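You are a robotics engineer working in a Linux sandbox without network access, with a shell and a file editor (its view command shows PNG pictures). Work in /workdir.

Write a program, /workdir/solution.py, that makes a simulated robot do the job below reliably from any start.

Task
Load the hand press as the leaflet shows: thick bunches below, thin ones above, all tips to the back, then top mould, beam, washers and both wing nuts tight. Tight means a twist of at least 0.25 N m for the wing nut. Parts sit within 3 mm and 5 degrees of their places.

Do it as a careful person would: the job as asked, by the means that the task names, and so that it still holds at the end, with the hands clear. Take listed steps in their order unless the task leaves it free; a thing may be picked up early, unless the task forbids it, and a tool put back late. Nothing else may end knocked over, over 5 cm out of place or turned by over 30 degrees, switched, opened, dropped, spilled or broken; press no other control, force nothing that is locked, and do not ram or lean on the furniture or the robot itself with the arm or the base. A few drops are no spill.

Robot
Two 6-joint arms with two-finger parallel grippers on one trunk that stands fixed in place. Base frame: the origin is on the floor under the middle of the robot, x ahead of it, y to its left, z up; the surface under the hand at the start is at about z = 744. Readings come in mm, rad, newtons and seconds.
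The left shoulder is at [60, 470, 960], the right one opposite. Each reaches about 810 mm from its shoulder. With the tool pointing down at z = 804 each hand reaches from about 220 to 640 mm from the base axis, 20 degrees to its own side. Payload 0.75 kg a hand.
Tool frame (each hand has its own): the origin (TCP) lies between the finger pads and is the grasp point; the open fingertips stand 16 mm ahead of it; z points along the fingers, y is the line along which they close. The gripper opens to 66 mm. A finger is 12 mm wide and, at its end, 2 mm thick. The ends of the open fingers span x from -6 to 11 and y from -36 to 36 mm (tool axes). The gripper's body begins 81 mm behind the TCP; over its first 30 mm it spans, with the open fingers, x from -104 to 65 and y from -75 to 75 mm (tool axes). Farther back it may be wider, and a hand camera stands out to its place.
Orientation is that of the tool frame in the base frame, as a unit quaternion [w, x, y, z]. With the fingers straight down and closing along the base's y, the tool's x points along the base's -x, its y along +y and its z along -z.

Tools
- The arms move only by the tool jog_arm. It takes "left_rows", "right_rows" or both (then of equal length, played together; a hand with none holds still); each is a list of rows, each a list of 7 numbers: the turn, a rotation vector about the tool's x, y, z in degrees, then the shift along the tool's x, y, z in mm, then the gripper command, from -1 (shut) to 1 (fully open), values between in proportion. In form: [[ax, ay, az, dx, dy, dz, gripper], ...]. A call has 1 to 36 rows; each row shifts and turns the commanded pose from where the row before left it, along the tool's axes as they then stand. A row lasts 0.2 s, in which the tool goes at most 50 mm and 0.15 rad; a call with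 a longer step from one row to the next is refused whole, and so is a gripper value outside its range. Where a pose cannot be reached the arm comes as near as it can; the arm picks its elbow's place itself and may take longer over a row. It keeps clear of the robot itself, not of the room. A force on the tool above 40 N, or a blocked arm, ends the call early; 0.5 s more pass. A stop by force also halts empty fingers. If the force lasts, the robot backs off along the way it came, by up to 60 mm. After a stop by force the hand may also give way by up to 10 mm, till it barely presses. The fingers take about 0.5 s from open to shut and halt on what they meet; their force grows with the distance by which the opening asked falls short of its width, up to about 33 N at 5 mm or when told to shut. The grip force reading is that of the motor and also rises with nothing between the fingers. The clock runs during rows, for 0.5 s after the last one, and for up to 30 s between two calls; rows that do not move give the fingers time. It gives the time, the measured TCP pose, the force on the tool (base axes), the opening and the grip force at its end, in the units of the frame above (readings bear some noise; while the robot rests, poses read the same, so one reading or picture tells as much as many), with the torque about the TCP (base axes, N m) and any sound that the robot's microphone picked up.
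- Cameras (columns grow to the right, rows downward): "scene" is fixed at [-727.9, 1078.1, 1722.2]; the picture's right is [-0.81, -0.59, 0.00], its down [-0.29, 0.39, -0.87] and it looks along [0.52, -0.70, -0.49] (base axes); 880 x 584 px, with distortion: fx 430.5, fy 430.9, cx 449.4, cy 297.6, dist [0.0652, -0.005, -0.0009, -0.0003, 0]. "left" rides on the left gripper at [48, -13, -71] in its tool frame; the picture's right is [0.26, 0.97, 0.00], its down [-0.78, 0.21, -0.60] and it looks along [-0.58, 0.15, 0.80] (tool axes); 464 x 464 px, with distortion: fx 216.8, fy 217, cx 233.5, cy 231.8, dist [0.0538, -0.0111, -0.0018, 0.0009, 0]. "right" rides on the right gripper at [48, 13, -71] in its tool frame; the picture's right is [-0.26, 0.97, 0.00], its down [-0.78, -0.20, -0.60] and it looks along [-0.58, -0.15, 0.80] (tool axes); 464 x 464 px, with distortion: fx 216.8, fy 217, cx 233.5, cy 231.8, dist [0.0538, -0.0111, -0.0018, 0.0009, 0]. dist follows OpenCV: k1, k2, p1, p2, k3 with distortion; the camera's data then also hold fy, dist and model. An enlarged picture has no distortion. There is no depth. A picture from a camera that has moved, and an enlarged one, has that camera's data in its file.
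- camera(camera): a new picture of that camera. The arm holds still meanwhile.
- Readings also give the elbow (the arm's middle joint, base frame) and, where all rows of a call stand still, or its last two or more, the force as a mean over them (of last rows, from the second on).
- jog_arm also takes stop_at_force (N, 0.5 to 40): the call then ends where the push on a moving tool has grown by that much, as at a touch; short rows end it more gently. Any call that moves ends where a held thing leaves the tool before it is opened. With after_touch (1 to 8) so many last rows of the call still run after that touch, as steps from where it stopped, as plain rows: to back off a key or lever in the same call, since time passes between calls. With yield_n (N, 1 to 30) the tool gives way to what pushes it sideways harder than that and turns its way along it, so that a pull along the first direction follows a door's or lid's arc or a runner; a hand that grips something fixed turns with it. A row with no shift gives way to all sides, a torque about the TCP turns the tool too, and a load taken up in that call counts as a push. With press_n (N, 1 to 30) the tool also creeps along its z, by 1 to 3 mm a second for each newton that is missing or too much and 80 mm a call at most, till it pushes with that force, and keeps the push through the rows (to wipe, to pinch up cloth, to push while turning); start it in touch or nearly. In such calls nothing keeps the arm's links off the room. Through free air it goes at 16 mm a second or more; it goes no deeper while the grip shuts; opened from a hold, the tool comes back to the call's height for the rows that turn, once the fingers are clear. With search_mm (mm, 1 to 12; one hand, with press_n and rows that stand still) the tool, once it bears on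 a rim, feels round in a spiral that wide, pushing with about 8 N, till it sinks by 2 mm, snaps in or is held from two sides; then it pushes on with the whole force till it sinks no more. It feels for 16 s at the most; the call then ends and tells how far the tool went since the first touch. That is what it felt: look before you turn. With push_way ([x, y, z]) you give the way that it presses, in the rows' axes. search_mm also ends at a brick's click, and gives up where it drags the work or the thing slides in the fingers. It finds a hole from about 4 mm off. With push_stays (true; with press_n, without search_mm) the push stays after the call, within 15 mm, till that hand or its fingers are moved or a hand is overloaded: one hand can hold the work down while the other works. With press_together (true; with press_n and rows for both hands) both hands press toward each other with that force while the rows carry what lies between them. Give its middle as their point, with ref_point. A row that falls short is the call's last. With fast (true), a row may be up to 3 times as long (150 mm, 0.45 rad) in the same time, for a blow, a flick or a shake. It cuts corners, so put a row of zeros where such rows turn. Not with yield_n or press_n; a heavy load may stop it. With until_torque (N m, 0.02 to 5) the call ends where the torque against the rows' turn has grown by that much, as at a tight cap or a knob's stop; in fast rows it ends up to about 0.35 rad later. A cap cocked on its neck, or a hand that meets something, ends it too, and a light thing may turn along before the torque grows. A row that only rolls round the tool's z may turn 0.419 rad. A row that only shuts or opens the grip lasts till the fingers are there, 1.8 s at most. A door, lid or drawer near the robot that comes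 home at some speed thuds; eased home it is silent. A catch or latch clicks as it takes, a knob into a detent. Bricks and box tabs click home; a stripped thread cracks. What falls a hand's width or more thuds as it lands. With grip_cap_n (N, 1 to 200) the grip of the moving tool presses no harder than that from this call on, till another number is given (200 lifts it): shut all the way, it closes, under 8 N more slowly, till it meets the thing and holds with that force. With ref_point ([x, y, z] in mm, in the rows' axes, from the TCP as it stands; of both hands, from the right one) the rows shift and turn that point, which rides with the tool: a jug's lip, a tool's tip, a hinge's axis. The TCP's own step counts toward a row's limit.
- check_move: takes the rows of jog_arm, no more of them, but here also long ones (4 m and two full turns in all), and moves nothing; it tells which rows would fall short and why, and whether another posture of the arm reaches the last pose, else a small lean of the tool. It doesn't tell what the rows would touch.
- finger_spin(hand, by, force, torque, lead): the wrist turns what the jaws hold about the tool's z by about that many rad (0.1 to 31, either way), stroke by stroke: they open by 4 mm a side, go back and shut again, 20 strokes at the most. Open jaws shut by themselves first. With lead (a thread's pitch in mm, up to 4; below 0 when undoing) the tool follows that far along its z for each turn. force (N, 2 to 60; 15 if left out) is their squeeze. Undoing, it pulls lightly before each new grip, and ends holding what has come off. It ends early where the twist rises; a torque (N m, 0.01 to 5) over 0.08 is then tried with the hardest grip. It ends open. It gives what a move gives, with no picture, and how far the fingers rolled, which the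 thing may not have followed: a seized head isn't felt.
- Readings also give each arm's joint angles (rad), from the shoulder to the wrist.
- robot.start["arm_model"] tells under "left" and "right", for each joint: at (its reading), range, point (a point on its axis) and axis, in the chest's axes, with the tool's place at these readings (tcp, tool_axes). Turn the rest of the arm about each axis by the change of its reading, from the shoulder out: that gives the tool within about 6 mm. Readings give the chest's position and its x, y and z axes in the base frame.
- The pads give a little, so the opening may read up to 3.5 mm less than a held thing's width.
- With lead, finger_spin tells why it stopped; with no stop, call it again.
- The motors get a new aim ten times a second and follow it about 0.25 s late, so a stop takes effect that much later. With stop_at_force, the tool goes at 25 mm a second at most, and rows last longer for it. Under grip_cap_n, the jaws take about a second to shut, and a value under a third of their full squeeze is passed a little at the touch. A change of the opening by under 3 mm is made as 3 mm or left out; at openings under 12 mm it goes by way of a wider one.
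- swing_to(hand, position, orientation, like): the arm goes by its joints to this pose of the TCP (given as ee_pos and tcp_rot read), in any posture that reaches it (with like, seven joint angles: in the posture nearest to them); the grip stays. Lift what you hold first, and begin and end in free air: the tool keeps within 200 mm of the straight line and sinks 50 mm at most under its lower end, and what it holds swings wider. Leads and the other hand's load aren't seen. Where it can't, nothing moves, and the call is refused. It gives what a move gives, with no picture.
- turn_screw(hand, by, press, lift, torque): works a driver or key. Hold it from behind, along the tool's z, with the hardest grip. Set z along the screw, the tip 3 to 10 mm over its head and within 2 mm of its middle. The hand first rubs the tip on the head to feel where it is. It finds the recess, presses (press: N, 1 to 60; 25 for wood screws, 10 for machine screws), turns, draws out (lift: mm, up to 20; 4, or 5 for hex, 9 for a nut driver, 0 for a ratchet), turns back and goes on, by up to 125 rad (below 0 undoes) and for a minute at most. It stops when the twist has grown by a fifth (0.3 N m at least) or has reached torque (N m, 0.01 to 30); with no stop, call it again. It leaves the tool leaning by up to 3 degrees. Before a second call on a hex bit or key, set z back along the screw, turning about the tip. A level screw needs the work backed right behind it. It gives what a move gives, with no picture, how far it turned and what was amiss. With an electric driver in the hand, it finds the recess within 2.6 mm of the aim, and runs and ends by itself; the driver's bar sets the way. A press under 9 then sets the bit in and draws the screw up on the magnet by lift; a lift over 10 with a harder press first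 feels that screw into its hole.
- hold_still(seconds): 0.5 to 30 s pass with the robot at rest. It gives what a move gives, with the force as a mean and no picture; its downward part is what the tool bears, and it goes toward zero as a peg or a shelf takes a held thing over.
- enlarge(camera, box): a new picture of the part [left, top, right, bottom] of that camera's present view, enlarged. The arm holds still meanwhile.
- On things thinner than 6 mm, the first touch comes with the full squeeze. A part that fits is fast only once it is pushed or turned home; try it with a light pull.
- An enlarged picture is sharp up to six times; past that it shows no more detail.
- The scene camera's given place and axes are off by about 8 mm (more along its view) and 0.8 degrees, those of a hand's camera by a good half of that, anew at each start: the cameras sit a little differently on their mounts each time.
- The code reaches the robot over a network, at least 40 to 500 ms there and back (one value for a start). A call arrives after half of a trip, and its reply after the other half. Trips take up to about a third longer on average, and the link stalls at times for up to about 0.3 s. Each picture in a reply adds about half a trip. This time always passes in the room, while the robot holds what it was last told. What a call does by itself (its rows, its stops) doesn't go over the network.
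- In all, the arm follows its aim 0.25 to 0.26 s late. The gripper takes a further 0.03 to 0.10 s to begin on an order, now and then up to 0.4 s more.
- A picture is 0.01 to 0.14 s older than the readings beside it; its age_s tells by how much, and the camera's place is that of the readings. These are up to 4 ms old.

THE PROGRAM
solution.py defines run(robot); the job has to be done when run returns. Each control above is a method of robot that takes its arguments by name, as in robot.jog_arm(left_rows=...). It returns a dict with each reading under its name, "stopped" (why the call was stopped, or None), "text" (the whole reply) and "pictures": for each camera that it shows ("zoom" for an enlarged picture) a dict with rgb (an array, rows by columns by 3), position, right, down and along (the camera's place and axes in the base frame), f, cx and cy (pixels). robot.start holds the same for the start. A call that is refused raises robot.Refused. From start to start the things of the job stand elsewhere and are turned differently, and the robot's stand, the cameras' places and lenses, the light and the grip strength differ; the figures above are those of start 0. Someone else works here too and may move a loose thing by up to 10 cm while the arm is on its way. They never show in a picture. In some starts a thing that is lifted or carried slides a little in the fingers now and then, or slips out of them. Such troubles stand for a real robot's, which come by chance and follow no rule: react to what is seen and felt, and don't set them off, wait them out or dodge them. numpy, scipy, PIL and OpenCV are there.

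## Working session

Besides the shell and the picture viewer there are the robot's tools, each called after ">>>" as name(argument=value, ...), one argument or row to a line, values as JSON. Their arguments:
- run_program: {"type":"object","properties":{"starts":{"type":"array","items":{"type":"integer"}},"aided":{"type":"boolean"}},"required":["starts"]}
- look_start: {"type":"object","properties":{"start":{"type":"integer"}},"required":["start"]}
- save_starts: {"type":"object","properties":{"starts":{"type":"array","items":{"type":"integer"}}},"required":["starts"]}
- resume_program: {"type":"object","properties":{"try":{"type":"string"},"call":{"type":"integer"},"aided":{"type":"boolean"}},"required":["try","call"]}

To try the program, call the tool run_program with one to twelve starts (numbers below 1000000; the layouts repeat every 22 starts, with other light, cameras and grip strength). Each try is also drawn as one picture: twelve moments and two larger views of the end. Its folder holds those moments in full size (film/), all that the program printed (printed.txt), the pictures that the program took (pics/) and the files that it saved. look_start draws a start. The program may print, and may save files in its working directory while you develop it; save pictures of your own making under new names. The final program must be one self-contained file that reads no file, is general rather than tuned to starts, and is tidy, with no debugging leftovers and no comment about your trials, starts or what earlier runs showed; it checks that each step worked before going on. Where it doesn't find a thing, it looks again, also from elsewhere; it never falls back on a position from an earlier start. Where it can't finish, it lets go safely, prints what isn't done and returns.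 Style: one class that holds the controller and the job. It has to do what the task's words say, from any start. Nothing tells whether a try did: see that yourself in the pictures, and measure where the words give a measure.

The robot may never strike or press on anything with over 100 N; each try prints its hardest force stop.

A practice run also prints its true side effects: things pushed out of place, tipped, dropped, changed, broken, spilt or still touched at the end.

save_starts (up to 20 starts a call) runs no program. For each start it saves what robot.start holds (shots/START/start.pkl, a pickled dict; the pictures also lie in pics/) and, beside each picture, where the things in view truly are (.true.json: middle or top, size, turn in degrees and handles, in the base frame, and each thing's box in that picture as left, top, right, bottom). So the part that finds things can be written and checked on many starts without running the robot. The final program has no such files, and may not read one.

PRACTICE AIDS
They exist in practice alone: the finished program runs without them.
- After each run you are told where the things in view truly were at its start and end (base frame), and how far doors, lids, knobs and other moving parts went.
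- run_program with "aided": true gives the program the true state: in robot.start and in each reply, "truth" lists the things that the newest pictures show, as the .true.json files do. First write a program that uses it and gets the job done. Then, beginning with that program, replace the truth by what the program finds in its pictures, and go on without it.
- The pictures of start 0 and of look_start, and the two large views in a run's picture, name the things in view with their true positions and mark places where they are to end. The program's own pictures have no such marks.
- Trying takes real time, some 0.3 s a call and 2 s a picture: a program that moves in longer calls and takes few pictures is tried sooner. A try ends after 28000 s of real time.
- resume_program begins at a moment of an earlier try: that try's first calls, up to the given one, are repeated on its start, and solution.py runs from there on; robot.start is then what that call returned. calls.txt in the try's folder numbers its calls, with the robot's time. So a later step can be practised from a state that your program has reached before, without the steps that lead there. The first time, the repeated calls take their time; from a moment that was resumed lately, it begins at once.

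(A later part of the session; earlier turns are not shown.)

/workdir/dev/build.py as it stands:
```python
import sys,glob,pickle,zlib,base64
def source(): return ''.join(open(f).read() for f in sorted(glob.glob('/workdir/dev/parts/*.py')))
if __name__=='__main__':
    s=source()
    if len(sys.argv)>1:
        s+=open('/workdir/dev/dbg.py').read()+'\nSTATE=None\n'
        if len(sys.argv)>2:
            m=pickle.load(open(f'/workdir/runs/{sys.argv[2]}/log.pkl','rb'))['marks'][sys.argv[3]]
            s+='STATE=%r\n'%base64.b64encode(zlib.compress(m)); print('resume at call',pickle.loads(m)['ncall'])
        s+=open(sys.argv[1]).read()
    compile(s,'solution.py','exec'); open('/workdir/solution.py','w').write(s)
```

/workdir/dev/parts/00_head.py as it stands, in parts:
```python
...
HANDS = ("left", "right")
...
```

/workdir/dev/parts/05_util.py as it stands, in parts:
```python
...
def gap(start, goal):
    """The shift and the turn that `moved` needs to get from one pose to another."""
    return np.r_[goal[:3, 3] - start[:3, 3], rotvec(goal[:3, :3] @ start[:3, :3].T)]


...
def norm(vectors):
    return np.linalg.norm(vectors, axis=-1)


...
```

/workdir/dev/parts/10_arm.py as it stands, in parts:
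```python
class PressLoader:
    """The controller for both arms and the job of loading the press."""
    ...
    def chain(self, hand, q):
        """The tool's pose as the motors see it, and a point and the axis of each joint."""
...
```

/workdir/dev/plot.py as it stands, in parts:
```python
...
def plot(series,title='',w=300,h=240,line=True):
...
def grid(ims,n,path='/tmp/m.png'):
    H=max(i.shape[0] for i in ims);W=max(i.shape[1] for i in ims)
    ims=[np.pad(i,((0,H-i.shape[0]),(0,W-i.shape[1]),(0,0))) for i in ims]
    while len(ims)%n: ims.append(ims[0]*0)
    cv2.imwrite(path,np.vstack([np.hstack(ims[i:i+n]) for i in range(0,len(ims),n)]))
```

>>> run_program(
  starts=[0,1,2,3,4,5,6,8,11,12,14,17],
  aided=true,
)

```text
start 0: the program ran to its end; ended at 148 s after 83 calls; force stops 0; side effects: none; picture: runs/006_start0/film.png
truly, at the start (base frame, mm): middle mould middle [436.0, 110.0, 757.0], turned -85.0 degrees; top mould middle [639.0, 539.0, 761.0], turned 154.0 degrees; press beam middle [425.0, 524.0, 754.0], turned -84.0 degrees; thick bunch middle [613.0, -118.0, 762.0], turned 4.0 degrees; thick bunch middle [616.0, -154.0, 762.0], turned 4.0 degrees; thick bunch middle [517.0, -421.0, 754.0], turned -53.0 degrees; thick bunch middle [631.0, -416.0, 754.0], turned -88.0 degrees; thick bunch middle [708.0, -216.0, 759.0], turned -28.0 degrees; thick bunch middle [734.0, -312.0, 758.0], turned 2.0 degrees; thin bunch middle [643.0, -55.0, 752.0], turned 3.0 degrees; thin bunch middle [436.0, -166.0, 760.0], turned 4.0 degrees; thin bunch middle [332.0, -258.0, 752.0], turned -92.0 degrees; thin bunch middle [441.0, -238.0, 760.0], turned -176.0 degrees; thin bunch middle [390.0, -428.0, 752.0], turned -83.0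 degrees; thin bunch middle [445.0, -310.0, 760.0], turned 4.0 degrees; press washer middle [358.0, 411.0, 761.0], turned -86.0 degrees
truly, at the end (base frame, mm): middle mould middle [436.0, 110.0, 757.0], turned -85.0 degrees; top mould middle [639.0, 539.0, 761.0], turned 154.0 degrees; press beam middle [425.0, 524.0, 754.0], turned -84.0 degrees; thick bunch middle [613.0, -118.0, 762.0], turned 4.0 degrees; thick bunch middle [616.0, -154.0, 762.0], turned 4.0 degrees; thick bunch middle [517.0, -421.0, 754.0], turned -53.0 degrees; thick bunch middle [631.0, -416.0, 754.0], turned -88.0 degrees; thick bunch middle [708.0, -216.0, 759.0], turned -28.0 degrees; thick bunch middle [734.0, -312.0, 758.0], turned 2.0 degrees; thin bunch middle [643.0, -55.0, 752.0], turned 3.0 degrees; thin bunch middle [436.0, -166.0, 760.0], turned 4.0 degrees; thin bunch middle [332.0, -258.0, 752.0], turned -92.0 degrees; thin bunch middle [441.0, -238.0, 760.0], turned -176.0 degrees; thin bunch middle [390.0, -428.0, 752.0], turned -83.0 degrees; thin bunch middle [445.0, -310.0, 760.0], turned 4.0 degrees; press washer middle [358.0, 411.0, 761.0], turned -86.0 degrees

start 1: the program ran to its end; ended at 107 s after 83 calls; force stops 0; side effects: none; picture: runs/006_start1/film.png
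truly, at the start (base frame, mm): middle mould middle [374.0, 61.0, 744.0], turned -91.0 degrees; top mould middle [644.0, 465.0, 748.0], turned 96.0 degrees; press beam middle [461.0, 433.0, 741.0], turned -91.0 degrees; thick bunch middle [599.0, -142.0, 741.0], turned 4.0 degrees; thick bunch middle [550.0, -229.0, 749.0], turned -4.0 degrees; thick bunch middle [548.0, -265.0, 749.0], turned 176.0 degrees; thick bunch middle [627.0, -468.0, 741.0], turned 155.0 degrees; thick bunch middle [543.0, -337.0, 749.0], turned -4.0 degrees; thick bunch middle [247.0, -346.0, 741.0], turned -107.0 degrees; thin bunch middle [356.0, -144.0, 739.0], turned 177.0 degrees; thin bunch middle [332.0, -216.0, 747.0], turned -8.0 degrees; thin bunch middle [418.0, -454.0, 739.0], turned 24.0 degrees; thin bunch middle [366.0, -290.0, 747.0], turned 176.0 degrees; thin bunch middle [363.0, -326.0, 747.0], turned -4.0 degrees; thin bunch middle [361.0, -362.0, 747.0], turned -4.0 degrees; press washer middle [368.0, 381.0, 748.0], turned -93.0 degrees
truly, at the end (base frame, mm): middle mould middle [374.0, 61.0, 744.0], turned -91.0 degrees; top mould middle [644.0, 465.0, 748.0], turned 96.0 degrees; press beam middle [461.0, 433.0, 741.0], turned -91.0 degrees; thick bunch middle [599.0, -142.0, 741.0], turned 4.0 degrees; thick bunch middle [550.0, -229.0, 749.0], turned -4.0 degrees; thick bunch middle [548.0, -265.0, 749.0], turned 176.0 degrees; thick bunch middle [627.0, -468.0, 741.0], turned 155.0 degrees; thick bunch middle [543.0, -337.0, 749.0], turned -4.0 degrees; thin bunch middle [356.0, -144.0, 739.0], turned 177.0 degrees; thin bunch middle [332.0, -216.0, 747.0], turned -8.0 degrees; thin bunch middle [418.0, -454.0, 739.0], turned 24.0 degrees; thin bunch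 middle [366.0, -290.0, 747.0], turned 176.0 degrees; thin bunch middle [363.0, -326.0, 747.0], turned -4.0 degrees; thin bunch middle [361.0, -362.0, 747.0], turned -4.0 degrees; press washer middle [368.0, 381.0, 748.0], turned -93.0 degrees; press washer middle [365.0, 326.0, 748.0], turned -93.0 degrees

start 2: the program ran to its end; ended at 120 s after 83 calls; force stops 0; side effects: none; picture: runs/006_start2/film.png
truly, at the start (base frame, mm): middle mould middle [390.0, 78.0, 743.0], turned -101.0 degrees; top mould middle [699.0, 461.0, 747.0], turned -180.0 degrees; press beam middle [469.0, 449.0, 740.0], turned -83.0 degrees; thick bunch middle [590.0, -102.0, 740.0], turned -169.0 degrees; thick bunch middle [571.0, -178.0, 748.0], turned -2.0 degrees; thick bunch middle [570.0, -214.0, 748.0], turned 178.0 degrees; thick bunch middle [414.0, -209.0, 749.0], turned -2.0 degrees; thick bunch middle [567.0, -286.0, 748.0], turned -2.0 degrees; thick bunch middle [566.0, -322.0, 748.0], turned 178.0 degrees; thin bunch middle [392.0, -136.0, 746.0], turned 178.0 degrees; thin bunch middle [391.0, -172.0, 746.0], turned -2.0 degrees; thin bunch middle [397.0, -422.0, 738.0], turned 165.0 degrees; thin bunch middle [280.0, -343.0, 738.0], turned -93.0 degrees; thin bunch middle [388.0, -280.0, 746.0], turned -2.0 degrees; thin bunch middle [386.0, -316.0, 746.0], turned -2.0 degrees; press washer middle [370.0, 410.0, 747.0], turned -92.0 degrees
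truly, at the end (base frame, mm): middle mould middle [390.0, 78.0, 743.0], turned -101.0 degrees; top mould middle [699.0, 461.0, 747.0], turned -180.0 degrees; press beam middle [469.0, 449.0, 740.0], turned -83.0 degrees; thick bunch middle [590.0, -102.0, 740.0], turned -169.0 degrees; thick bunch middle [571.0, -178.0, 748.0], turned -2.0 degrees; thick bunch middle [570.0, -214.0, 748.0], turned 178.0 degrees; thick bunch middle [414.0, -209.0, 749.0], turned -2.0 degrees; thick bunch middle [567.0, -286.0, 748.0], turned -2.0 degrees; thick bunch middle [566.0, -322.0, 748.0], turned 178.0 degrees; thin bunch middle [392.0, -136.0, 746.0], turned 178.0 degrees; thin bunch middle [391.0, -172.0, 746.0], turned -2.0 degrees; thin bunch middle [397.0, -422.0, 738.0], turned 165.0 degrees; thin bunch middle [280.0, -343.0, 738.0], turned -93.0 degrees; thin bunch middle [388.0, -280.0, 746.0], turned -2.0 degrees; thin bunch middle [386.0, -316.0, 746.0], turned -2.0 degrees; press washer middle [370.0, 410.0, 747.0], turned -92.0 degrees

start 3: the program ran to its end; ended at 134 s after 83 calls; force stops 0; side effects: none; picture: runs/006_start3/film.png
truly, at the start (base frame, mm): middle mould middle [388.0, 60.0, 759.0], turned -102.0 degrees; top mould middle [631.0, 360.0, 763.0], turned 82.0 degrees; press beam middle [510.0, 431.0, 756.0], turned -106.0 degrees; thick bunch middle [579.0, -242.0, 764.0], turned 177.0 degrees; thick bunch middle [500.0, -268.0, 764.0], turned -13.0 degrees; thick bunch middle [528.0, -521.0, 756.0], turned 20.0 degrees; thick bunch middle [484.0, -339.0, 764.0], turned -13.0 degrees; thick bunch middle [311.0, -469.0, 756.0], turned -25.0 degrees; thick bunch middle [469.0, -409.0, 764.0], turned 167.0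 degrees; thin bunch middle [337.0, -184.0, 762.0], turned 172.0 degrees; thin bunch middle [229.0, -179.0, 754.0], turned 87.0 degrees; thin bunch middle [327.0, -255.0, 762.0], turned -8.0 degrees; thin bunch middle [535.0, -187.0, 754.0], turned -12.0 degrees; thin bunch middle [317.0, -326.0, 762.0], turned -8.0 degrees; thin bunch middle [192.0, -338.0, 754.0], turned -97.0 degrees; press washer middle [411.0, 346.0, 763.0], turned -103.0 degrees
truly, at the end (base frame, mm): middle mould middle [388.0, 60.0, 759.0], turned -102.0 degrees; top mould middle [631.0, 360.0, 763.0], turned 82.0 degrees; press beam middle [510.0, 431.0, 756.0], turned -106.0 degrees; thick bunch middle [579.0, -242.0, 764.0], turned 177.0 degrees; thick bunch middle [500.0, -268.0, 764.0], turned -13.0 degrees; thick bunch middle [484.0, -339.0, 764.0], turned -13.0 degrees; thick bunch middle [311.0, -469.0, 756.0], turned -25.0 degrees; thick bunch middle [469.0, -409.0, 764.0], turned 167.0 degrees; thin bunch middle [337.0, -184.0, 762.0], turned 172.0 degrees; thin bunch middle [229.0, -179.0, 754.0], turned 87.0 degrees; thin bunch middle [327.0, -255.0, 762.0], turned -8.0 degrees; thin bunch middle [535.0, -187.0, 754.0], turned -12.0 degrees; thin bunch middle [317.0, -326.0, 762.0], turned -8.0 degrees; thin bunch middle [192.0, -338.0, 754.0], turned -97.0 degrees; press washer middle [411.0, 346.0, 763.0], turned -103.0 degrees; press washer middle [399.0, 293.0, 763.0], turned -103.0 degrees

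start 4: the program ran to its end; ended at 112 s after 83 calls; force stops 0; side effects: none; picture: runs/006_start4/film.png
truly, at the start (base frame, mm): middle mould middle [345.0, 57.0, 749.0], turned -84.0 degrees; top mould middle [542.0, 510.0, 752.0], turned -84.0 degrees; press beam middle [382.0, 485.0, 745.0], turned -87.0 degrees; thick bunch middle [558.0, -164.0, 754.0], turned 6.0 degrees; thick bunch middle [570.0, -103.0, 746.0], turned 174.0 degrees; thick bunch middle [604.0, -417.0, 746.0], turned -158.0 degrees; thick bunch middle [569.0, -272.0, 754.0], turned 6.0 degrees; thick bunch middle [573.0, -308.0, 754.0], turned 6.0 degrees; thick bunch middle [577.0, -343.0, 754.0], turned -174.0 degrees; thin bunch middle [393.0, -470.0, 744.0], turned -46.0 degrees; thin bunch middle [364.0, -217.0, 752.0], turned 2.0 degrees; thin bunch middle [365.0, -253.0, 752.0], turned 2.0 degrees; thin bunch middle [366.0, -289.0, 752.0], turned -178.0 degrees; thin bunch middle [394.0, -127.0, 744.0], turned 176.0 degrees; thin bunch middle [368.0, -361.0, 752.0], turned 2.0 degrees; press washer middle [294.0, 384.0, 753.0], turned -85.0 degrees
truly, at the end (base frame, mm): middle mould middle [345.0, 57.0, 749.0], turned -84.0 degrees; top mould middle [542.0, 510.0, 752.0], turned -84.0 degrees; press beam middle [382.0, 485.0, 745.0], turned -87.0 degrees; thick bunch middle [558.0, -164.0, 754.0], turned 6.0 degrees; thick bunch middle [570.0, -103.0, 746.0], turned 174.0 degrees; thick bunch middle [604.0, -417.0, 746.0], turned -158.0 degrees; thick bunch middle [569.0, -272.0, 754.0], turned 6.0 degrees; thick bunch middle [573.0, -308.0, 754.0], turned 6.0 degrees; thick bunch middle [577.0, -343.0, 754.0], turned -174.0 degrees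; thin bunch middle [393.0, -470.0, 744.0], turned -46.0 degrees; thin bunch middle [364.0, -217.0, 752.0], turned 2.0 degrees; thin bunch middle [365.0, -253.0, 752.0], turned 2.0 degrees; thin bunch middle [366.0, -289.0, 752.0], turned -178.0 degrees; thin bunch middle [394.0, -127.0, 744.0], turned 176.0 degrees; thin bunch middle [368.0, -361.0, 752.0], turned 2.0 degrees; press washer middle [294.0, 384.0, 753.0], turned -85.0 degrees

start 5: the program ran to its end; ended at 148 s after 83 calls; force stops 0; side effects: none; picture: runs/006_start5/film.png
truly, at the start (base frame, mm): middle mould middle [411.0, 102.0, 746.0], turned -99.0 degrees; top mould middle [744.0, 518.0, 750.0], turned 154.0 degrees; press beam middle [497.0, 506.0, 743.0], turned -96.0 degrees; thick bunch middle [541.0, -132.0, 751.0], turned -9.0 degrees; thick bunch middle [629.0, -217.0, 743.0], turned -99.0 degrees; thick bunch middle [587.0, -85.0, 743.0], turned -6.0 degrees; thick bunch middle [524.0, -239.0, 751.0], turned -9.0 degrees; thick bunch middle [284.0, -379.0, 743.0], turned -20.0 degrees; thick bunch middle [511.0, -403.0, 743.0], turned -68.0 degrees; thin bunch middle [363.0, -104.0, 749.0], turned 171.0 degrees; thin bunch middle [358.0, -140.0, 749.0], turned -9.0 degrees; thin bunch middle [352.0, -175.0, 749.0], turned -9.0 degrees; thin bunch middle [346.0, -211.0, 749.0], turned 171.0 degrees; thin bunch middle [341.0, -247.0, 749.0], turned -9.0 degrees; thin bunch middle [403.0, -357.0, 741.0], turned 80.0 degrees; press washer middle [396.0, 442.0, 750.0], turned -91.0 degrees
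truly, at the end (base frame, mm): middle mould middle [411.0, 102.0, 746.0], turned -99.0 degrees; top mould middle [744.0, 518.0, 750.0], turned 154.0 degrees; press beam middle [497.0, 506.0, 743.0], turned -96.0 degrees; thick bunch middle [541.0, -132.0, 751.0], turned -9.0 degrees; thick bunch middle [629.0, -217.0, 743.0], turned -99.0 degrees; thick bunch middle [587.0, -85.0, 743.0], turned -6.0 degrees; thick bunch middle [524.0, -239.0, 751.0], turned -9.0 degrees; thick bunch middle [284.0, -379.0, 743.0], turned -20.0 degrees; thick bunch middle [511.0, -403.0, 743.0], turned -68.0 degrees; thin bunch middle [363.0, -104.0, 749.0], turned 171.0 degrees; thin bunch middle [358.0, -140.0, 749.0], turned -9.0 degrees; thin bunch middle [352.0, -175.0, 749.0], turned -9.0 degrees; thin bunch middle [346.0, -211.0, 749.0], turned 171.0 degrees; thin bunch middle [341.0, -247.0, 749.0], turned -9.0 degrees; thin bunch middle [403.0, -357.0, 741.0], turned 80.0 degrees; press washer middle [396.0, 442.0, 750.0], turned -91.0 degrees

start 6: the program ran to its end; ended at 108 s after 83 calls; force stops 0; side effects: none; picture: runs/006_start6/film.png
truly, at the start (base frame, mm): middle mould middle [312.0, 60.0, 746.0], turned 121.0 degrees; top mould middle [523.0, 543.0, 750.0], turned -98.0 degrees; press beam middle [355.0, 480.0, 743.0], turned 100.0 degrees; thick bunch middle [529.0, -135.0, 751.0], turned 9.0 degrees; thick bunch middle [630.0, -121.0, 743.0], turned -82.0 degrees; thick bunch middle [540.0, -207.0, 751.0], turned -171.0 degrees; thick bunch middle [546.0, -242.0, 751.0], turned 9.0 degrees; thick bunch middle [578.0, -404.0, 743.0], turned -147.0 degrees; thick bunch middle [557.0, -313.0, 751.0], turned -171.0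 degrees; thin bunch middle [362.0, -160.0, 749.0], turned -175.0 degrees; thin bunch middle [365.0, -196.0, 749.0], turned 5.0 degrees; thin bunch middle [368.0, -231.0, 749.0], turned 5.0 degrees; thin bunch middle [416.0, -405.0, 741.0], turned 174.0 degrees; thin bunch middle [374.0, -303.0, 749.0], turned 5.0 degrees; thin bunch middle [377.0, -339.0, 749.0], turned 5.0 degrees; press washer middle [251.0, 347.0, 750.0], turned -93.0 degrees
truly, at the end (base frame, mm): middle mould middle [312.0, 60.0, 746.0], turned 121.0 degrees; top mould middle [523.0, 543.0, 750.0], turned -98.0 degrees; press beam middle [355.0, 480.0, 743.0], turned 100.0 degrees; thick bunch middle [529.0, -135.0, 751.0], turned 9.0 degrees; thick bunch middle [630.0, -121.0, 743.0], turned -82.0 degrees; thick bunch middle [540.0, -207.0, 751.0], turned -171.0 degrees; thick bunch middle [546.0, -242.0, 751.0], turned 9.0 degrees; thick bunch middle [578.0, -404.0, 743.0], turned -147.0 degrees; thick bunch middle [557.0, -313.0, 751.0], turned -171.0 degrees; thin bunch middle [362.0, -160.0, 749.0], turned -175.0 degrees; thin bunch middle [365.0, -196.0, 749.0], turned 5.0 degrees; thin bunch middle [368.0, -231.0, 749.0], turned 5.0 degrees; thin bunch middle [416.0, -405.0, 741.0], turned 174.0 degrees; thin bunch middle [374.0, -303.0, 749.0], turned 5.0 degrees; thin bunch middle [377.0, -339.0, 749.0], turned 5.0 degrees; wing nut middle [275.0, 436.0, 753.0], turned -32.0 degrees

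start 8: the program ran to its end; ended at 124 s after 83 calls; force stops 0; side effects: none; picture: runs/006_start8/film.png
truly, at the start (base frame, mm): middle mould middle [452.0, -10.0, 750.0], turned -98.0 degrees; top mould middle [738.0, 398.0, 754.0], turned 83.0 degrees; press beam middle [529.0, 347.0, 747.0], turned -102.0 degrees; thick bunch middle [666.0, -241.0, 751.0], turned 25.0 degrees; thick bunch middle [596.0, -321.0, 756.0], turned -5.0 degrees; thick bunch middle [394.0, -526.0, 748.0], turned -10.0 degrees; thick bunch middle [488.0, -258.0, 756.0], turned 96.0 degrees; thick bunch middle [586.0, -429.0, 756.0], turned -5.0 degrees; thick bunch middle [583.0, -464.0, 756.0], turned 175.0 degrees; thin bunch middle [309.0, -346.0, 745.0], turned -95.0 degrees; thin bunch middle [417.0, -305.0, 753.0], turned -5.0 degrees; thin bunch middle [413.0, -341.0, 753.0], turned -5.0 degrees; thin bunch middle [327.0, -119.0, 745.0], turned -100.0 degrees; thin bunch middle [407.0, -413.0, 753.0], turned -5.0 degrees; thin bunch middle [404.0, -448.0, 753.0], turned -5.0 degrees; press washer middle [428.0, 277.0, 755.0], turned -95.0 degrees
truly, at the end (base frame, mm): middle mould middle [452.0, -10.0, 750.0], turned -98.0 degrees; top mould middle [738.0, 398.0, 754.0], turned 83.0 degrees; press beam middle [529.0, 347.0, 747.0], turned -102.0 degrees; thick bunch middle [666.0, -241.0, 751.0], turned 25.0 degrees; thick bunch middle [596.0, -321.0, 756.0], turned -5.0 degrees; thick bunch middle [394.0, -526.0, 748.0], turned -10.0 degrees; thick bunch middle [488.0, -258.0, 756.0], turned 96.0 degrees; thick bunch middle [586.0, -429.0, 756.0], turned -5.0 degrees; thick bunch middle [583.0, -464.0, 756.0], turned 175.0 degrees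; thin bunch middle [309.0, -346.0, 745.0], turned -95.0 degrees; thin bunch middle [417.0, -305.0, 753.0], turned -5.0 degrees; thin bunch middle [413.0, -341.0, 753.0], turned -5.0 degrees; thin bunch middle [327.0, -119.0, 745.0], turned -100.0 degrees; thin bunch middle [407.0, -413.0, 753.0], turned -5.0 degrees; thin bunch middle [404.0, -448.0, 753.0], turned -5.0 degrees; press washer middle [428.0, 277.0, 755.0], turned -95.0 degrees

start 11: the program ran to its end; ended at 116 s after 83 calls; force stops 0; side effects: none; picture: runs/006_start11/film.png
truly, at the start (base frame, mm): middle mould middle [343.0, 44.0, 762.0], turned -80.0 degrees; top mould middle [515.0, 431.0, 766.0], turned -90.0 degrees; press beam middle [368.0, 432.0, 759.0], turned -84.0 degrees; thick bunch middle [634.0, -111.0, 764.0], turned -129.0 degrees; thick bunch middle [668.0, -194.0, 767.0], turned 2.0 degrees; thick bunch middle [670.0, -230.0, 767.0], turned -178.0 degrees; thick bunch middle [557.0, -444.0, 759.0], turned -130.0 degrees; thick bunch middle [673.0, -302.0, 767.0], turned 2.0 degrees; thick bunch middle [748.0, -386.0, 764.0], turned 117.0 degrees; thin bunch middle [412.0, -144.0, 757.0], turned -177.0 degrees; thin bunch middle [387.0, -227.0, 765.0], turned 6.0 degrees; thin bunch middle [391.0, -263.0, 765.0], turned 6.0 degrees; thin bunch middle [394.0, -298.0, 765.0], turned -174.0 degrees; thin bunch middle [398.0, -334.0, 765.0], turned 6.0 degrees; thin bunch middle [285.0, -271.0, 757.0], turned 88.0 degrees; press washer middle [290.0, 377.0, 766.0], turned -89.0 degrees
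truly, at the end (base frame, mm): middle mould middle [343.0, 44.0, 762.0], turned -80.0 degrees; top mould middle [515.0, 431.0, 766.0], turned -90.0 degrees; press beam middle [368.0, 432.0, 759.0], turned -84.0 degrees; thick bunch middle [634.0, -111.0, 764.0], turned -129.0 degrees; thick bunch middle [668.0, -194.0, 767.0], turned 2.0 degrees; thick bunch middle [670.0, -230.0, 767.0], turned -178.0 degrees; thick bunch middle [557.0, -444.0, 759.0], turned -130.0 degrees; thick bunch middle [673.0, -302.0, 767.0], turned 2.0 degrees; thick bunch middle [748.0, -386.0, 764.0], turned 117.0 degrees; thin bunch middle [412.0, -144.0, 757.0], turned -177.0 degrees; thin bunch middle [387.0, -227.0, 765.0], turned 6.0 degrees; thin bunch middle [391.0, -263.0, 765.0], turned 6.0 degrees; thin bunch middle [394.0, -298.0, 765.0], turned -174.0 degrees; thin bunch middle [398.0, -334.0, 765.0], turned 6.0 degrees; thin bunch middle [285.0, -271.0, 757.0], turned 88.0 degrees; press washer middle [290.0, 377.0, 766.0], turned -89.0 degrees

start 12: the program ran to its end; ended at 110 s after 83 calls; force stops 0; side effects: none; picture: runs/006_start12/film.png
truly, at the start (base frame, mm): middle mould middle [452.0, 102.0, 748.0], turned -103.0 degrees; top mould middle [713.0, 441.0, 751.0], turned -108.0 degrees; press beam middle [569.0, 465.0, 744.0], turned -103.0 degrees; thick bunch middle [411.0, -113.0, 745.0], turned 170.0 degrees; thick bunch middle [598.0, -138.0, 745.0], turned -3.0 degrees; thick bunch middle [573.0, -324.0, 753.0], turned -8.0 degrees; thick bunch middle [500.0, -442.0, 745.0], turned 69.0 degrees; thick bunch middle [413.0, -437.0, 745.0], turned -112.0 degrees; thick bunch middle [565.0, -359.0, 753.0], turned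 172.0 degrees; thin bunch middle [413.0, -154.0, 751.0], turned 172.0 degrees; thin bunch middle [408.0, -190.0, 751.0], turned -8.0 degrees; thin bunch middle [403.0, -226.0, 751.0], turned -8.0 degrees; thin bunch middle [397.0, -261.0, 751.0], turned 172.0 degrees; thin bunch middle [392.0, -297.0, 751.0], turned -8.0 degrees; thin bunch middle [387.0, -332.0, 751.0], turned -8.0 degrees; press washer middle [454.0, 391.0, 752.0], turned -98.0 degrees
truly, at the end (base frame, mm): middle mould middle [452.0, 102.0, 748.0], turned -103.0 degrees; top mould middle [713.0, 441.0, 751.0], turned -108.0 degrees; press beam middle [569.0, 465.0, 744.0], turned -103.0 degrees; thick bunch middle [411.0, -113.0, 745.0], turned 170.0 degrees; thick bunch middle [598.0, -138.0, 745.0], turned -3.0 degrees; thick bunch middle [573.0, -324.0, 753.0], turned -8.0 degrees; thick bunch middle [413.0, -437.0, 745.0], turned -112.0 degrees; thick bunch middle [565.0, -359.0, 753.0], turned 172.0 degrees; thin bunch middle [413.0, -154.0, 751.0], turned 172.0 degrees; thin bunch middle [408.0, -190.0, 751.0], turned -8.0 degrees; thin bunch middle [403.0, -226.0, 751.0], turned -8.0 degrees; thin bunch middle [397.0, -261.0, 751.0], turned 172.0 degrees; thin bunch middle [392.0, -297.0, 751.0], turned -8.0 degrees; thin bunch middle [387.0, -332.0, 751.0], turned -8.0 degrees; press washer middle [454.0, 391.0, 752.0], turned -98.0 degrees; press washer middle [446.0, 336.0, 752.0], turned -98.0 degrees

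start 14: the program ran to its end; ended at 116 s after 83 calls; force stops 0; side effects: none; picture: runs/006_start14/film.png
truly, at the start (base frame, mm): middle mould middle [336.0, 225.0, 757.0], turned -99.0 degrees; top mould middle [597.0, 547.0, 761.0], turned 73.0 degrees; press beam middle [448.0, 566.0, 754.0], turned -93.0 degrees; thick bunch middle [547.0, -7.0, 764.0], turned 27.0 degrees; thick bunch middle [418.0, -336.0, 754.0], turned 88.0 degrees; thick bunch middle [505.0, -129.0, 762.0], turned 174.0 degrees; thick bunch middle [474.0, -310.0, 756.0], turned 73.0 degrees; thick bunch middle [320.0, 11.0, 754.0], turned 178.0 degrees; thick bunch middle [635.0, -313.0, 754.0], turned -87.0 degrees; thin bunch middle [301.0, -54.0, 760.0], turned 180.0 degrees; thin bunch middle [301.0, -90.0, 760.0], turned 0.0 degrees; thin bunch middle [301.0, -126.0, 760.0], turned 0.0 degrees; thin bunch middle [301.0, -162.0, 760.0], turned 180.0 degrees; thin bunch middle [301.0, -198.0, 760.0], turned 0.0 degrees; thin bunch middle [290.0, -249.0, 761.0], turned -158.0 degrees; press washer middle [354.0, 508.0, 762.0], turned -96.0 degrees
truly, at the end (base frame, mm): middle mould middle [336.0, 225.0, 757.0], turned -99.0 degrees; top mould middle [597.0, 547.0, 761.0], turned 73.0 degrees; press beam middle [448.0, 566.0, 754.0], turned -93.0 degrees; thick bunch middle [418.0, -336.0, 754.0], turned 88.0 degrees; thick bunch middle [505.0, -129.0, 762.0], turned 174.0 degrees; thick bunch middle [474.0, -310.0, 756.0], turned 73.0 degrees; thick bunch middle [320.0, 11.0, 754.0], turned 178.0 degrees; thick bunch middle [635.0, -313.0, 754.0], turned -87.0 degrees; thin bunch middle [301.0, -54.0, 760.0], turned 180.0 degrees; thin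 bunch middle [301.0, -90.0, 760.0], turned 0.0 degrees; thin bunch middle [301.0, -126.0, 760.0], turned 0.0 degrees; thin bunch middle [301.0, -162.0, 760.0], turned 180.0 degrees; thin bunch middle [301.0, -198.0, 760.0], turned 0.0 degrees; thin bunch middle [290.0, -249.0, 761.0], turned -158.0 degrees; press washer middle [354.0, 508.0, 762.0], turned -96.0 degrees; press washer middle [348.0, 454.0, 762.0], turned -96.0 degrees

start 17: the program ran to its end; ended at 114 s after 83 calls; force stops 0; side effects: none; picture: runs/006_start17/film.png
truly, at the start (base frame, mm): middle mould middle [419.0, 121.0, 745.0], turned -88.0 degrees; top mould middle [748.0, 539.0, 748.0], turned 81.0 degrees; press beam middle [587.0, 499.0, 741.0], turned -97.0 degrees; thick bunch middle [571.0, -122.0, 750.0], turned 0.0 degrees; thick bunch middle [571.0, -158.0, 750.0], turned 0.0 degrees; thick bunch middle [691.0, -54.0, 742.0], turned -101.0 degrees; thick bunch middle [365.0, -396.0, 742.0], turned -147.0 degrees; thick bunch middle [637.0, -435.0, 742.0], turned 49.0 degrees; thick bunch middle [571.0, -302.0, 750.0], turned 180.0 degrees; thin bunch middle [407.0, -118.0, 748.0], turned 177.0 degrees; thin bunch middle [404.0, -154.0, 748.0], turned -3.0 degrees; thin bunch middle [402.0, -190.0, 748.0], turned -3.0 degrees; thin bunch middle [286.0, -308.0, 740.0], turned -90.0 degrees; thin bunch middle [398.0, -262.0, 748.0], turned -3.0 degrees; thin bunch middle [396.0, -298.0, 748.0], turned -3.0 degrees; press washer middle [374.0, 404.0, 749.0], turned -94.0 degrees
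truly, at the end (base frame, mm): middle mould middle [419.0, 121.0, 745.0], turned -88.0 degrees; top mould middle [748.0, 539.0, 748.0], turned 81.0 degrees; press beam middle [587.0, 499.0, 741.0], turned -97.0 degrees; thick bunch middle [571.0, -122.0, 750.0], turned 0.0 degrees; thick bunch middle [571.0, -158.0, 750.0], turned 0.0 degrees; thick bunch middle [691.0, -54.0, 742.0], turned -101.0 degrees; thick bunch middle [365.0, -396.0, 742.0], turned -147.0 degrees; thick bunch middle [637.0, -435.0, 742.0], turned 49.0 degrees; thick bunch middle [571.0, -302.0, 750.0], turned 180.0 degrees; thin bunch middle [407.0, -118.0, 748.0], turned 177.0 degrees; thin bunch middle [404.0, -154.0, 748.0], turned -3.0 degrees; thin bunch middle [402.0, -190.0, 748.0], turned -3.0 degrees; thin bunch middle [286.0, -308.0, 740.0], turned -90.0 degrees; thin bunch middle [398.0, -262.0, 748.0], turned -3.0 degrees; thin bunch middle [396.0, -298.0, 748.0], turned -3.0 degrees; press washer middle [374.0, 404.0, 749.0], turned -94.0 degrees
```

```bash
du -sh /workdir/runs/006_start0
```

```text
19M	/workdir/runs/006_start0
```

```bash
cd /workdir/dev; cat > off.py <<'E'
"""offline helpers: from off import *"""
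import os; os.environ['OPENBLAS_NUM_THREADS']='1'
import build, sys, glob, json, types
open('/tmp/sol_%d.py'%os.getpid(),'w').write(build.source()); exec(compile(build.source(),'/tmp/sol_%d.py'%os.getpid(),'exec'))
import pickle, time
from plot import *
np.set_printoptions(precision=2,suppress=True,linewidth=200)
def load(run):
    L=pickle.load(open(f'/workdir/runs/{run}/log.pkl','rb'))
    L['views']=[Record(**dict(v,rgb=cv2.imdecode(v['rgb'],1))) for v in L['views']]; return L
def fresh(start): return PressLoader(Record(start=start))
def restore(L,name):
    d=PressLoader.__new__(PressLoader); d.__dict__.update(pickle.loads(L['marks'][name])); return d
S12=[0,1,2,3,4,5,6,8,11,12,14,17]
E
cat > a8.py <<'E'
from off import *
E=[];DQ=[]
for s in S12:
    L=load(f'006_start{s}'); d=fresh(L['start'])
    for h in HANDS:
        T=[t for t in L['tr'] if t[0]==h][10:]
        E.append(np.array([gap(d.chain(h,t[3])[0],d.chain(h,t[5])[0]) for t in T]).reshape(10,5,6)); DQ.append(np.array([t[5]-t[3] for t in T]).reshape(10,5,6))
E=np.array(E);DQ=np.array(DQ)*1e3
for r in (0,1):
  for j in range(5): print('rest',r,'try',j,np.sqrt((E[:,r::2,j,:3]**2).mean((0,1))),np.sqrt((DQ[:,r::2,j]**2).mean((0,1))),(norm(E[:,r::2,j,:3])<1).mean().round(2))
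print(DQ[0,2:5].reshape(-1,6))
E
python3 a8.py
```

```text
rest 0 try 0 [1.3  1.72 5.45] [ 2.89  9.05 10.41  5.47  8.36  6.3 ] 0.04
rest 0 try 1 [1.   1.05 4.16] [1.83 6.65 7.28 4.92 6.39 5.37] 0.1
rest 0 try 2 [0.88 0.94 2.83] [1.29 4.41 6.06 4.84 5.53 4.74] 0.18
rest 0 try 3 [0.95 0.85 2.46] [1.17 2.85 6.51 4.21 6.24 4.94] 0.18
rest 0 try 4 [0.88 0.89 2.17] [1.18 2.76 6.43 4.74 5.97 4.97] 0.18
rest 1 try 0 [1.07 1.91 4.19] [3.49 7.89 9.61 5.34 7.19 5.45] 0.02
rest 1 try 1 [0.83 1.41 2.22] [2.7  3.35 6.42 5.54 6.28 5.65] 0.08
rest 1 try 2 [0.86 0.97 2.31] [1.47 2.82 6.61 4.92 6.18 5.14] 0.12
rest 1 try 3 [0.91 0.89 2.41] [1.16 2.89 6.8  5.44 6.43 5.45] 0.18
rest 1 try 4 [0.85 0.8  2.41] [1.02 2.58 7.31 4.92 7.11 5.  ] 0.16
[[  1.91  -7.79   4.73  -4.53  -2.64   4.41]
 [ -0.74  -0.29  -2.99   0.93   0.32  -1.97]
 [ -0.94   0.69  -4.66   1.51   0.24  -1.83]
 [ -0.88   0.23  -4.09   0.79   8.68  -1.5 ]
 [ -0.84   0.26  -4.48   0.97   6.34  -2.51]
 [  0.7   12.07  -5.62   2.34   0.02  -1.81]
 [  0.59   2.83   6.22  -3.01  -6.63   5.25]
 [  0.77   1.88   4.99  -2.06  -4.93   5.9 ]
 [  0.39  -0.6    3.85   5.91  -3.08  -8.33]
 [  0.54  -0.65 -12.53  -3.09   6.91  -0.64]
 [  0.71  -9.34   6.25  -4.43  -1.75   7.61]
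 [  1.05  -4.24   1.87   6.5   -0.71  -3.62]
 [  1.06   2.68  -9.79  -3.33   3.14   2.58]
 [  0.79   3.07   4.74   4.34  -2.5   -0.34]
 [  0.97   2.74  -0.22 -10.73   4.51   3.05]]
```

```bash
cd /workdir/dev; cat > a8.py <<'E'
from off import *
D=[]
for s in S12:
    L=load(f'006_start{s}')
    for h in HANDS:
        T=[t for t in L['tr'] if t[0]==h][10:]
        D.append(np.array([[b[4]-a[5],b[5]-a[5],b[4]-a[4],b[4]-b[5]] for a,b in zip(T,T[1:])])*1e3)
D=np.array(D); ims=[]
for sel in ([0,2,4,6],[1,3,5,7]):
  for j in range(6):
    lim=[20,50,40,50,40,40][j]
    ims.append(plot([(D[i,abs(D[i,:,0,j])<lim,0,j],D[i,abs(D[i,:,0,j])<lim,1,j]) for i in sel],f'dq{j} vs u',line=False))
for j in range(6): ims.append(plot([(np.clip(D[i,:,1,j],-60,60),D[i,:,3,j]) for i in (0,2,4,6)],f'e{j} vs dq',line=False))
grid(ims,6)
E
python3 a8.py
```

```text
(no output)
```

View /tmp/m.png

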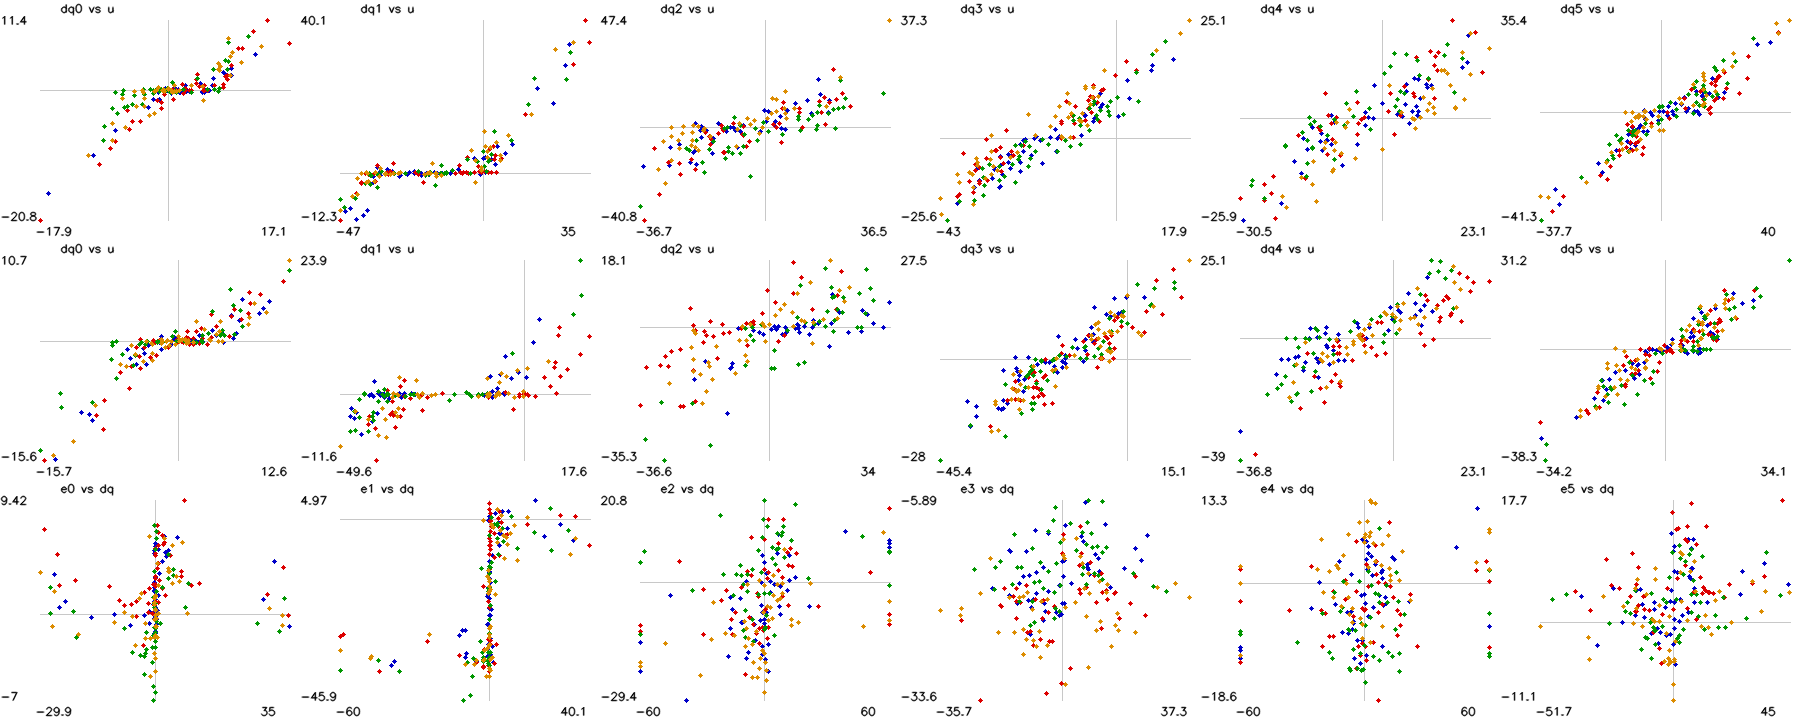

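```bash
cd /workdir/dev; cat >> a8.py <<'E'
from scipy.optimize import least_squares
dz=lambda u,b:u-np.clip(u,-b,b)
R=np.zeros(D[:,:,0].shape);P=np.zeros((len(D),6,2))
for i in range(len(D)):
    for j in range(6):
        f=lambda x:D[i,:,1,j]-dz(D[i,:,0,j]-x[0],x[1])
        s=least_squares(f,[D[i,:,3,j].mean(),[4,18,8,3,3,3][j]]); R[i,:,j]=f(s.x); P[i,j]=s.x
print('centre',P[...,0].mean(0),P[...,0].std(0),'\nband',P[...,1].mean(0),P[...,1].std(0),'\nres',R.std((0,1)))
r=R[:,1:].reshape(-1,6); small=(abs(D[:,1:,2]).max(2)<45).ravel()
print(np.corrcoef(r[small].T))
for nm,F in [('prev res',R[:,:-1]),('daim',D[:,1:,2]),('prev e',(D[:,:-1,3]-P[:,None,:,0]))]:
    print(nm,'\n',np.corrcoef(r[small].T,F.reshape(-1,6)[small].T)[:6,6:])
E
python3 a8.py
```

```text
centre [  0.83 -19.7   -1.75 -17.46  -4.05   2.73] [1.22 4.35 7.15 2.79 3.86 1.91] 
band [ 2.54 17.57  8.21  2.81  3.42  3.01] [0.49 1.19 1.96 0.39 0.9  0.63] 
res [1.57 2.82 6.73 3.61 5.28 3.85]
[[ 1.   -0.03  0.03 -0.49 -0.04  0.44]
 [-0.03  1.   -0.51 -0.05  0.44  0.1 ]
 [ 0.03 -0.51  1.    0.1  -0.78 -0.11]
 [-0.49 -0.05  0.1   1.   -0.06 -0.72]
 [-0.04  0.44 -0.78 -0.06  1.    0.08]
 [ 0.44  0.1  -0.11 -0.72  0.08  1.  ]]
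prev res 
 [[ 0.26 -0.1   0.04 -0.08 -0.05  0.17]
 [ 0.    0.25 -0.22 -0.06  0.14  0.06]
 [ 0.01 -0.18  0.16  0.04 -0.13 -0.06]
 [-0.08  0.04 -0.    0.06  0.   -0.09]
 [-0.01  0.14 -0.14 -0.07  0.13  0.08]
 [ 0.05 -0.05  0.01 -0.04 -0.04  0.06]]
daim 
 [[-0.1   0.08 -0.01  0.1  -0.02 -0.07]
 [-0.06 -0.05  0.17  0.07 -0.1  -0.08]
 [ 0.02  0.13 -0.02 -0.01  0.08  0.05]
 [ 0.11  0.03 -0.01 -0.12  0.02  0.13]
 [-0.03 -0.14  0.02  0.02 -0.02 -0.07]
 [-0.06 -0.04  0.01  0.09 -0.01 -0.1 ]]
prev e 
 [[-0.1   0.14 -0.08  0.01  0.03 -0.06]
 [ 0.06  0.03  0.12  0.04 -0.11 -0.04]
 [-0.03  0.03 -0.12 -0.04  0.09  0.05]
 [-0.02 -0.14  0.05  0.02 -0.02 -0.01]
 [ 0.03 -0.06  0.18  0.06 -0.12 -0.06]
 [-0.    0.13 -0.05 -0.03  0.06  0.03]]
```

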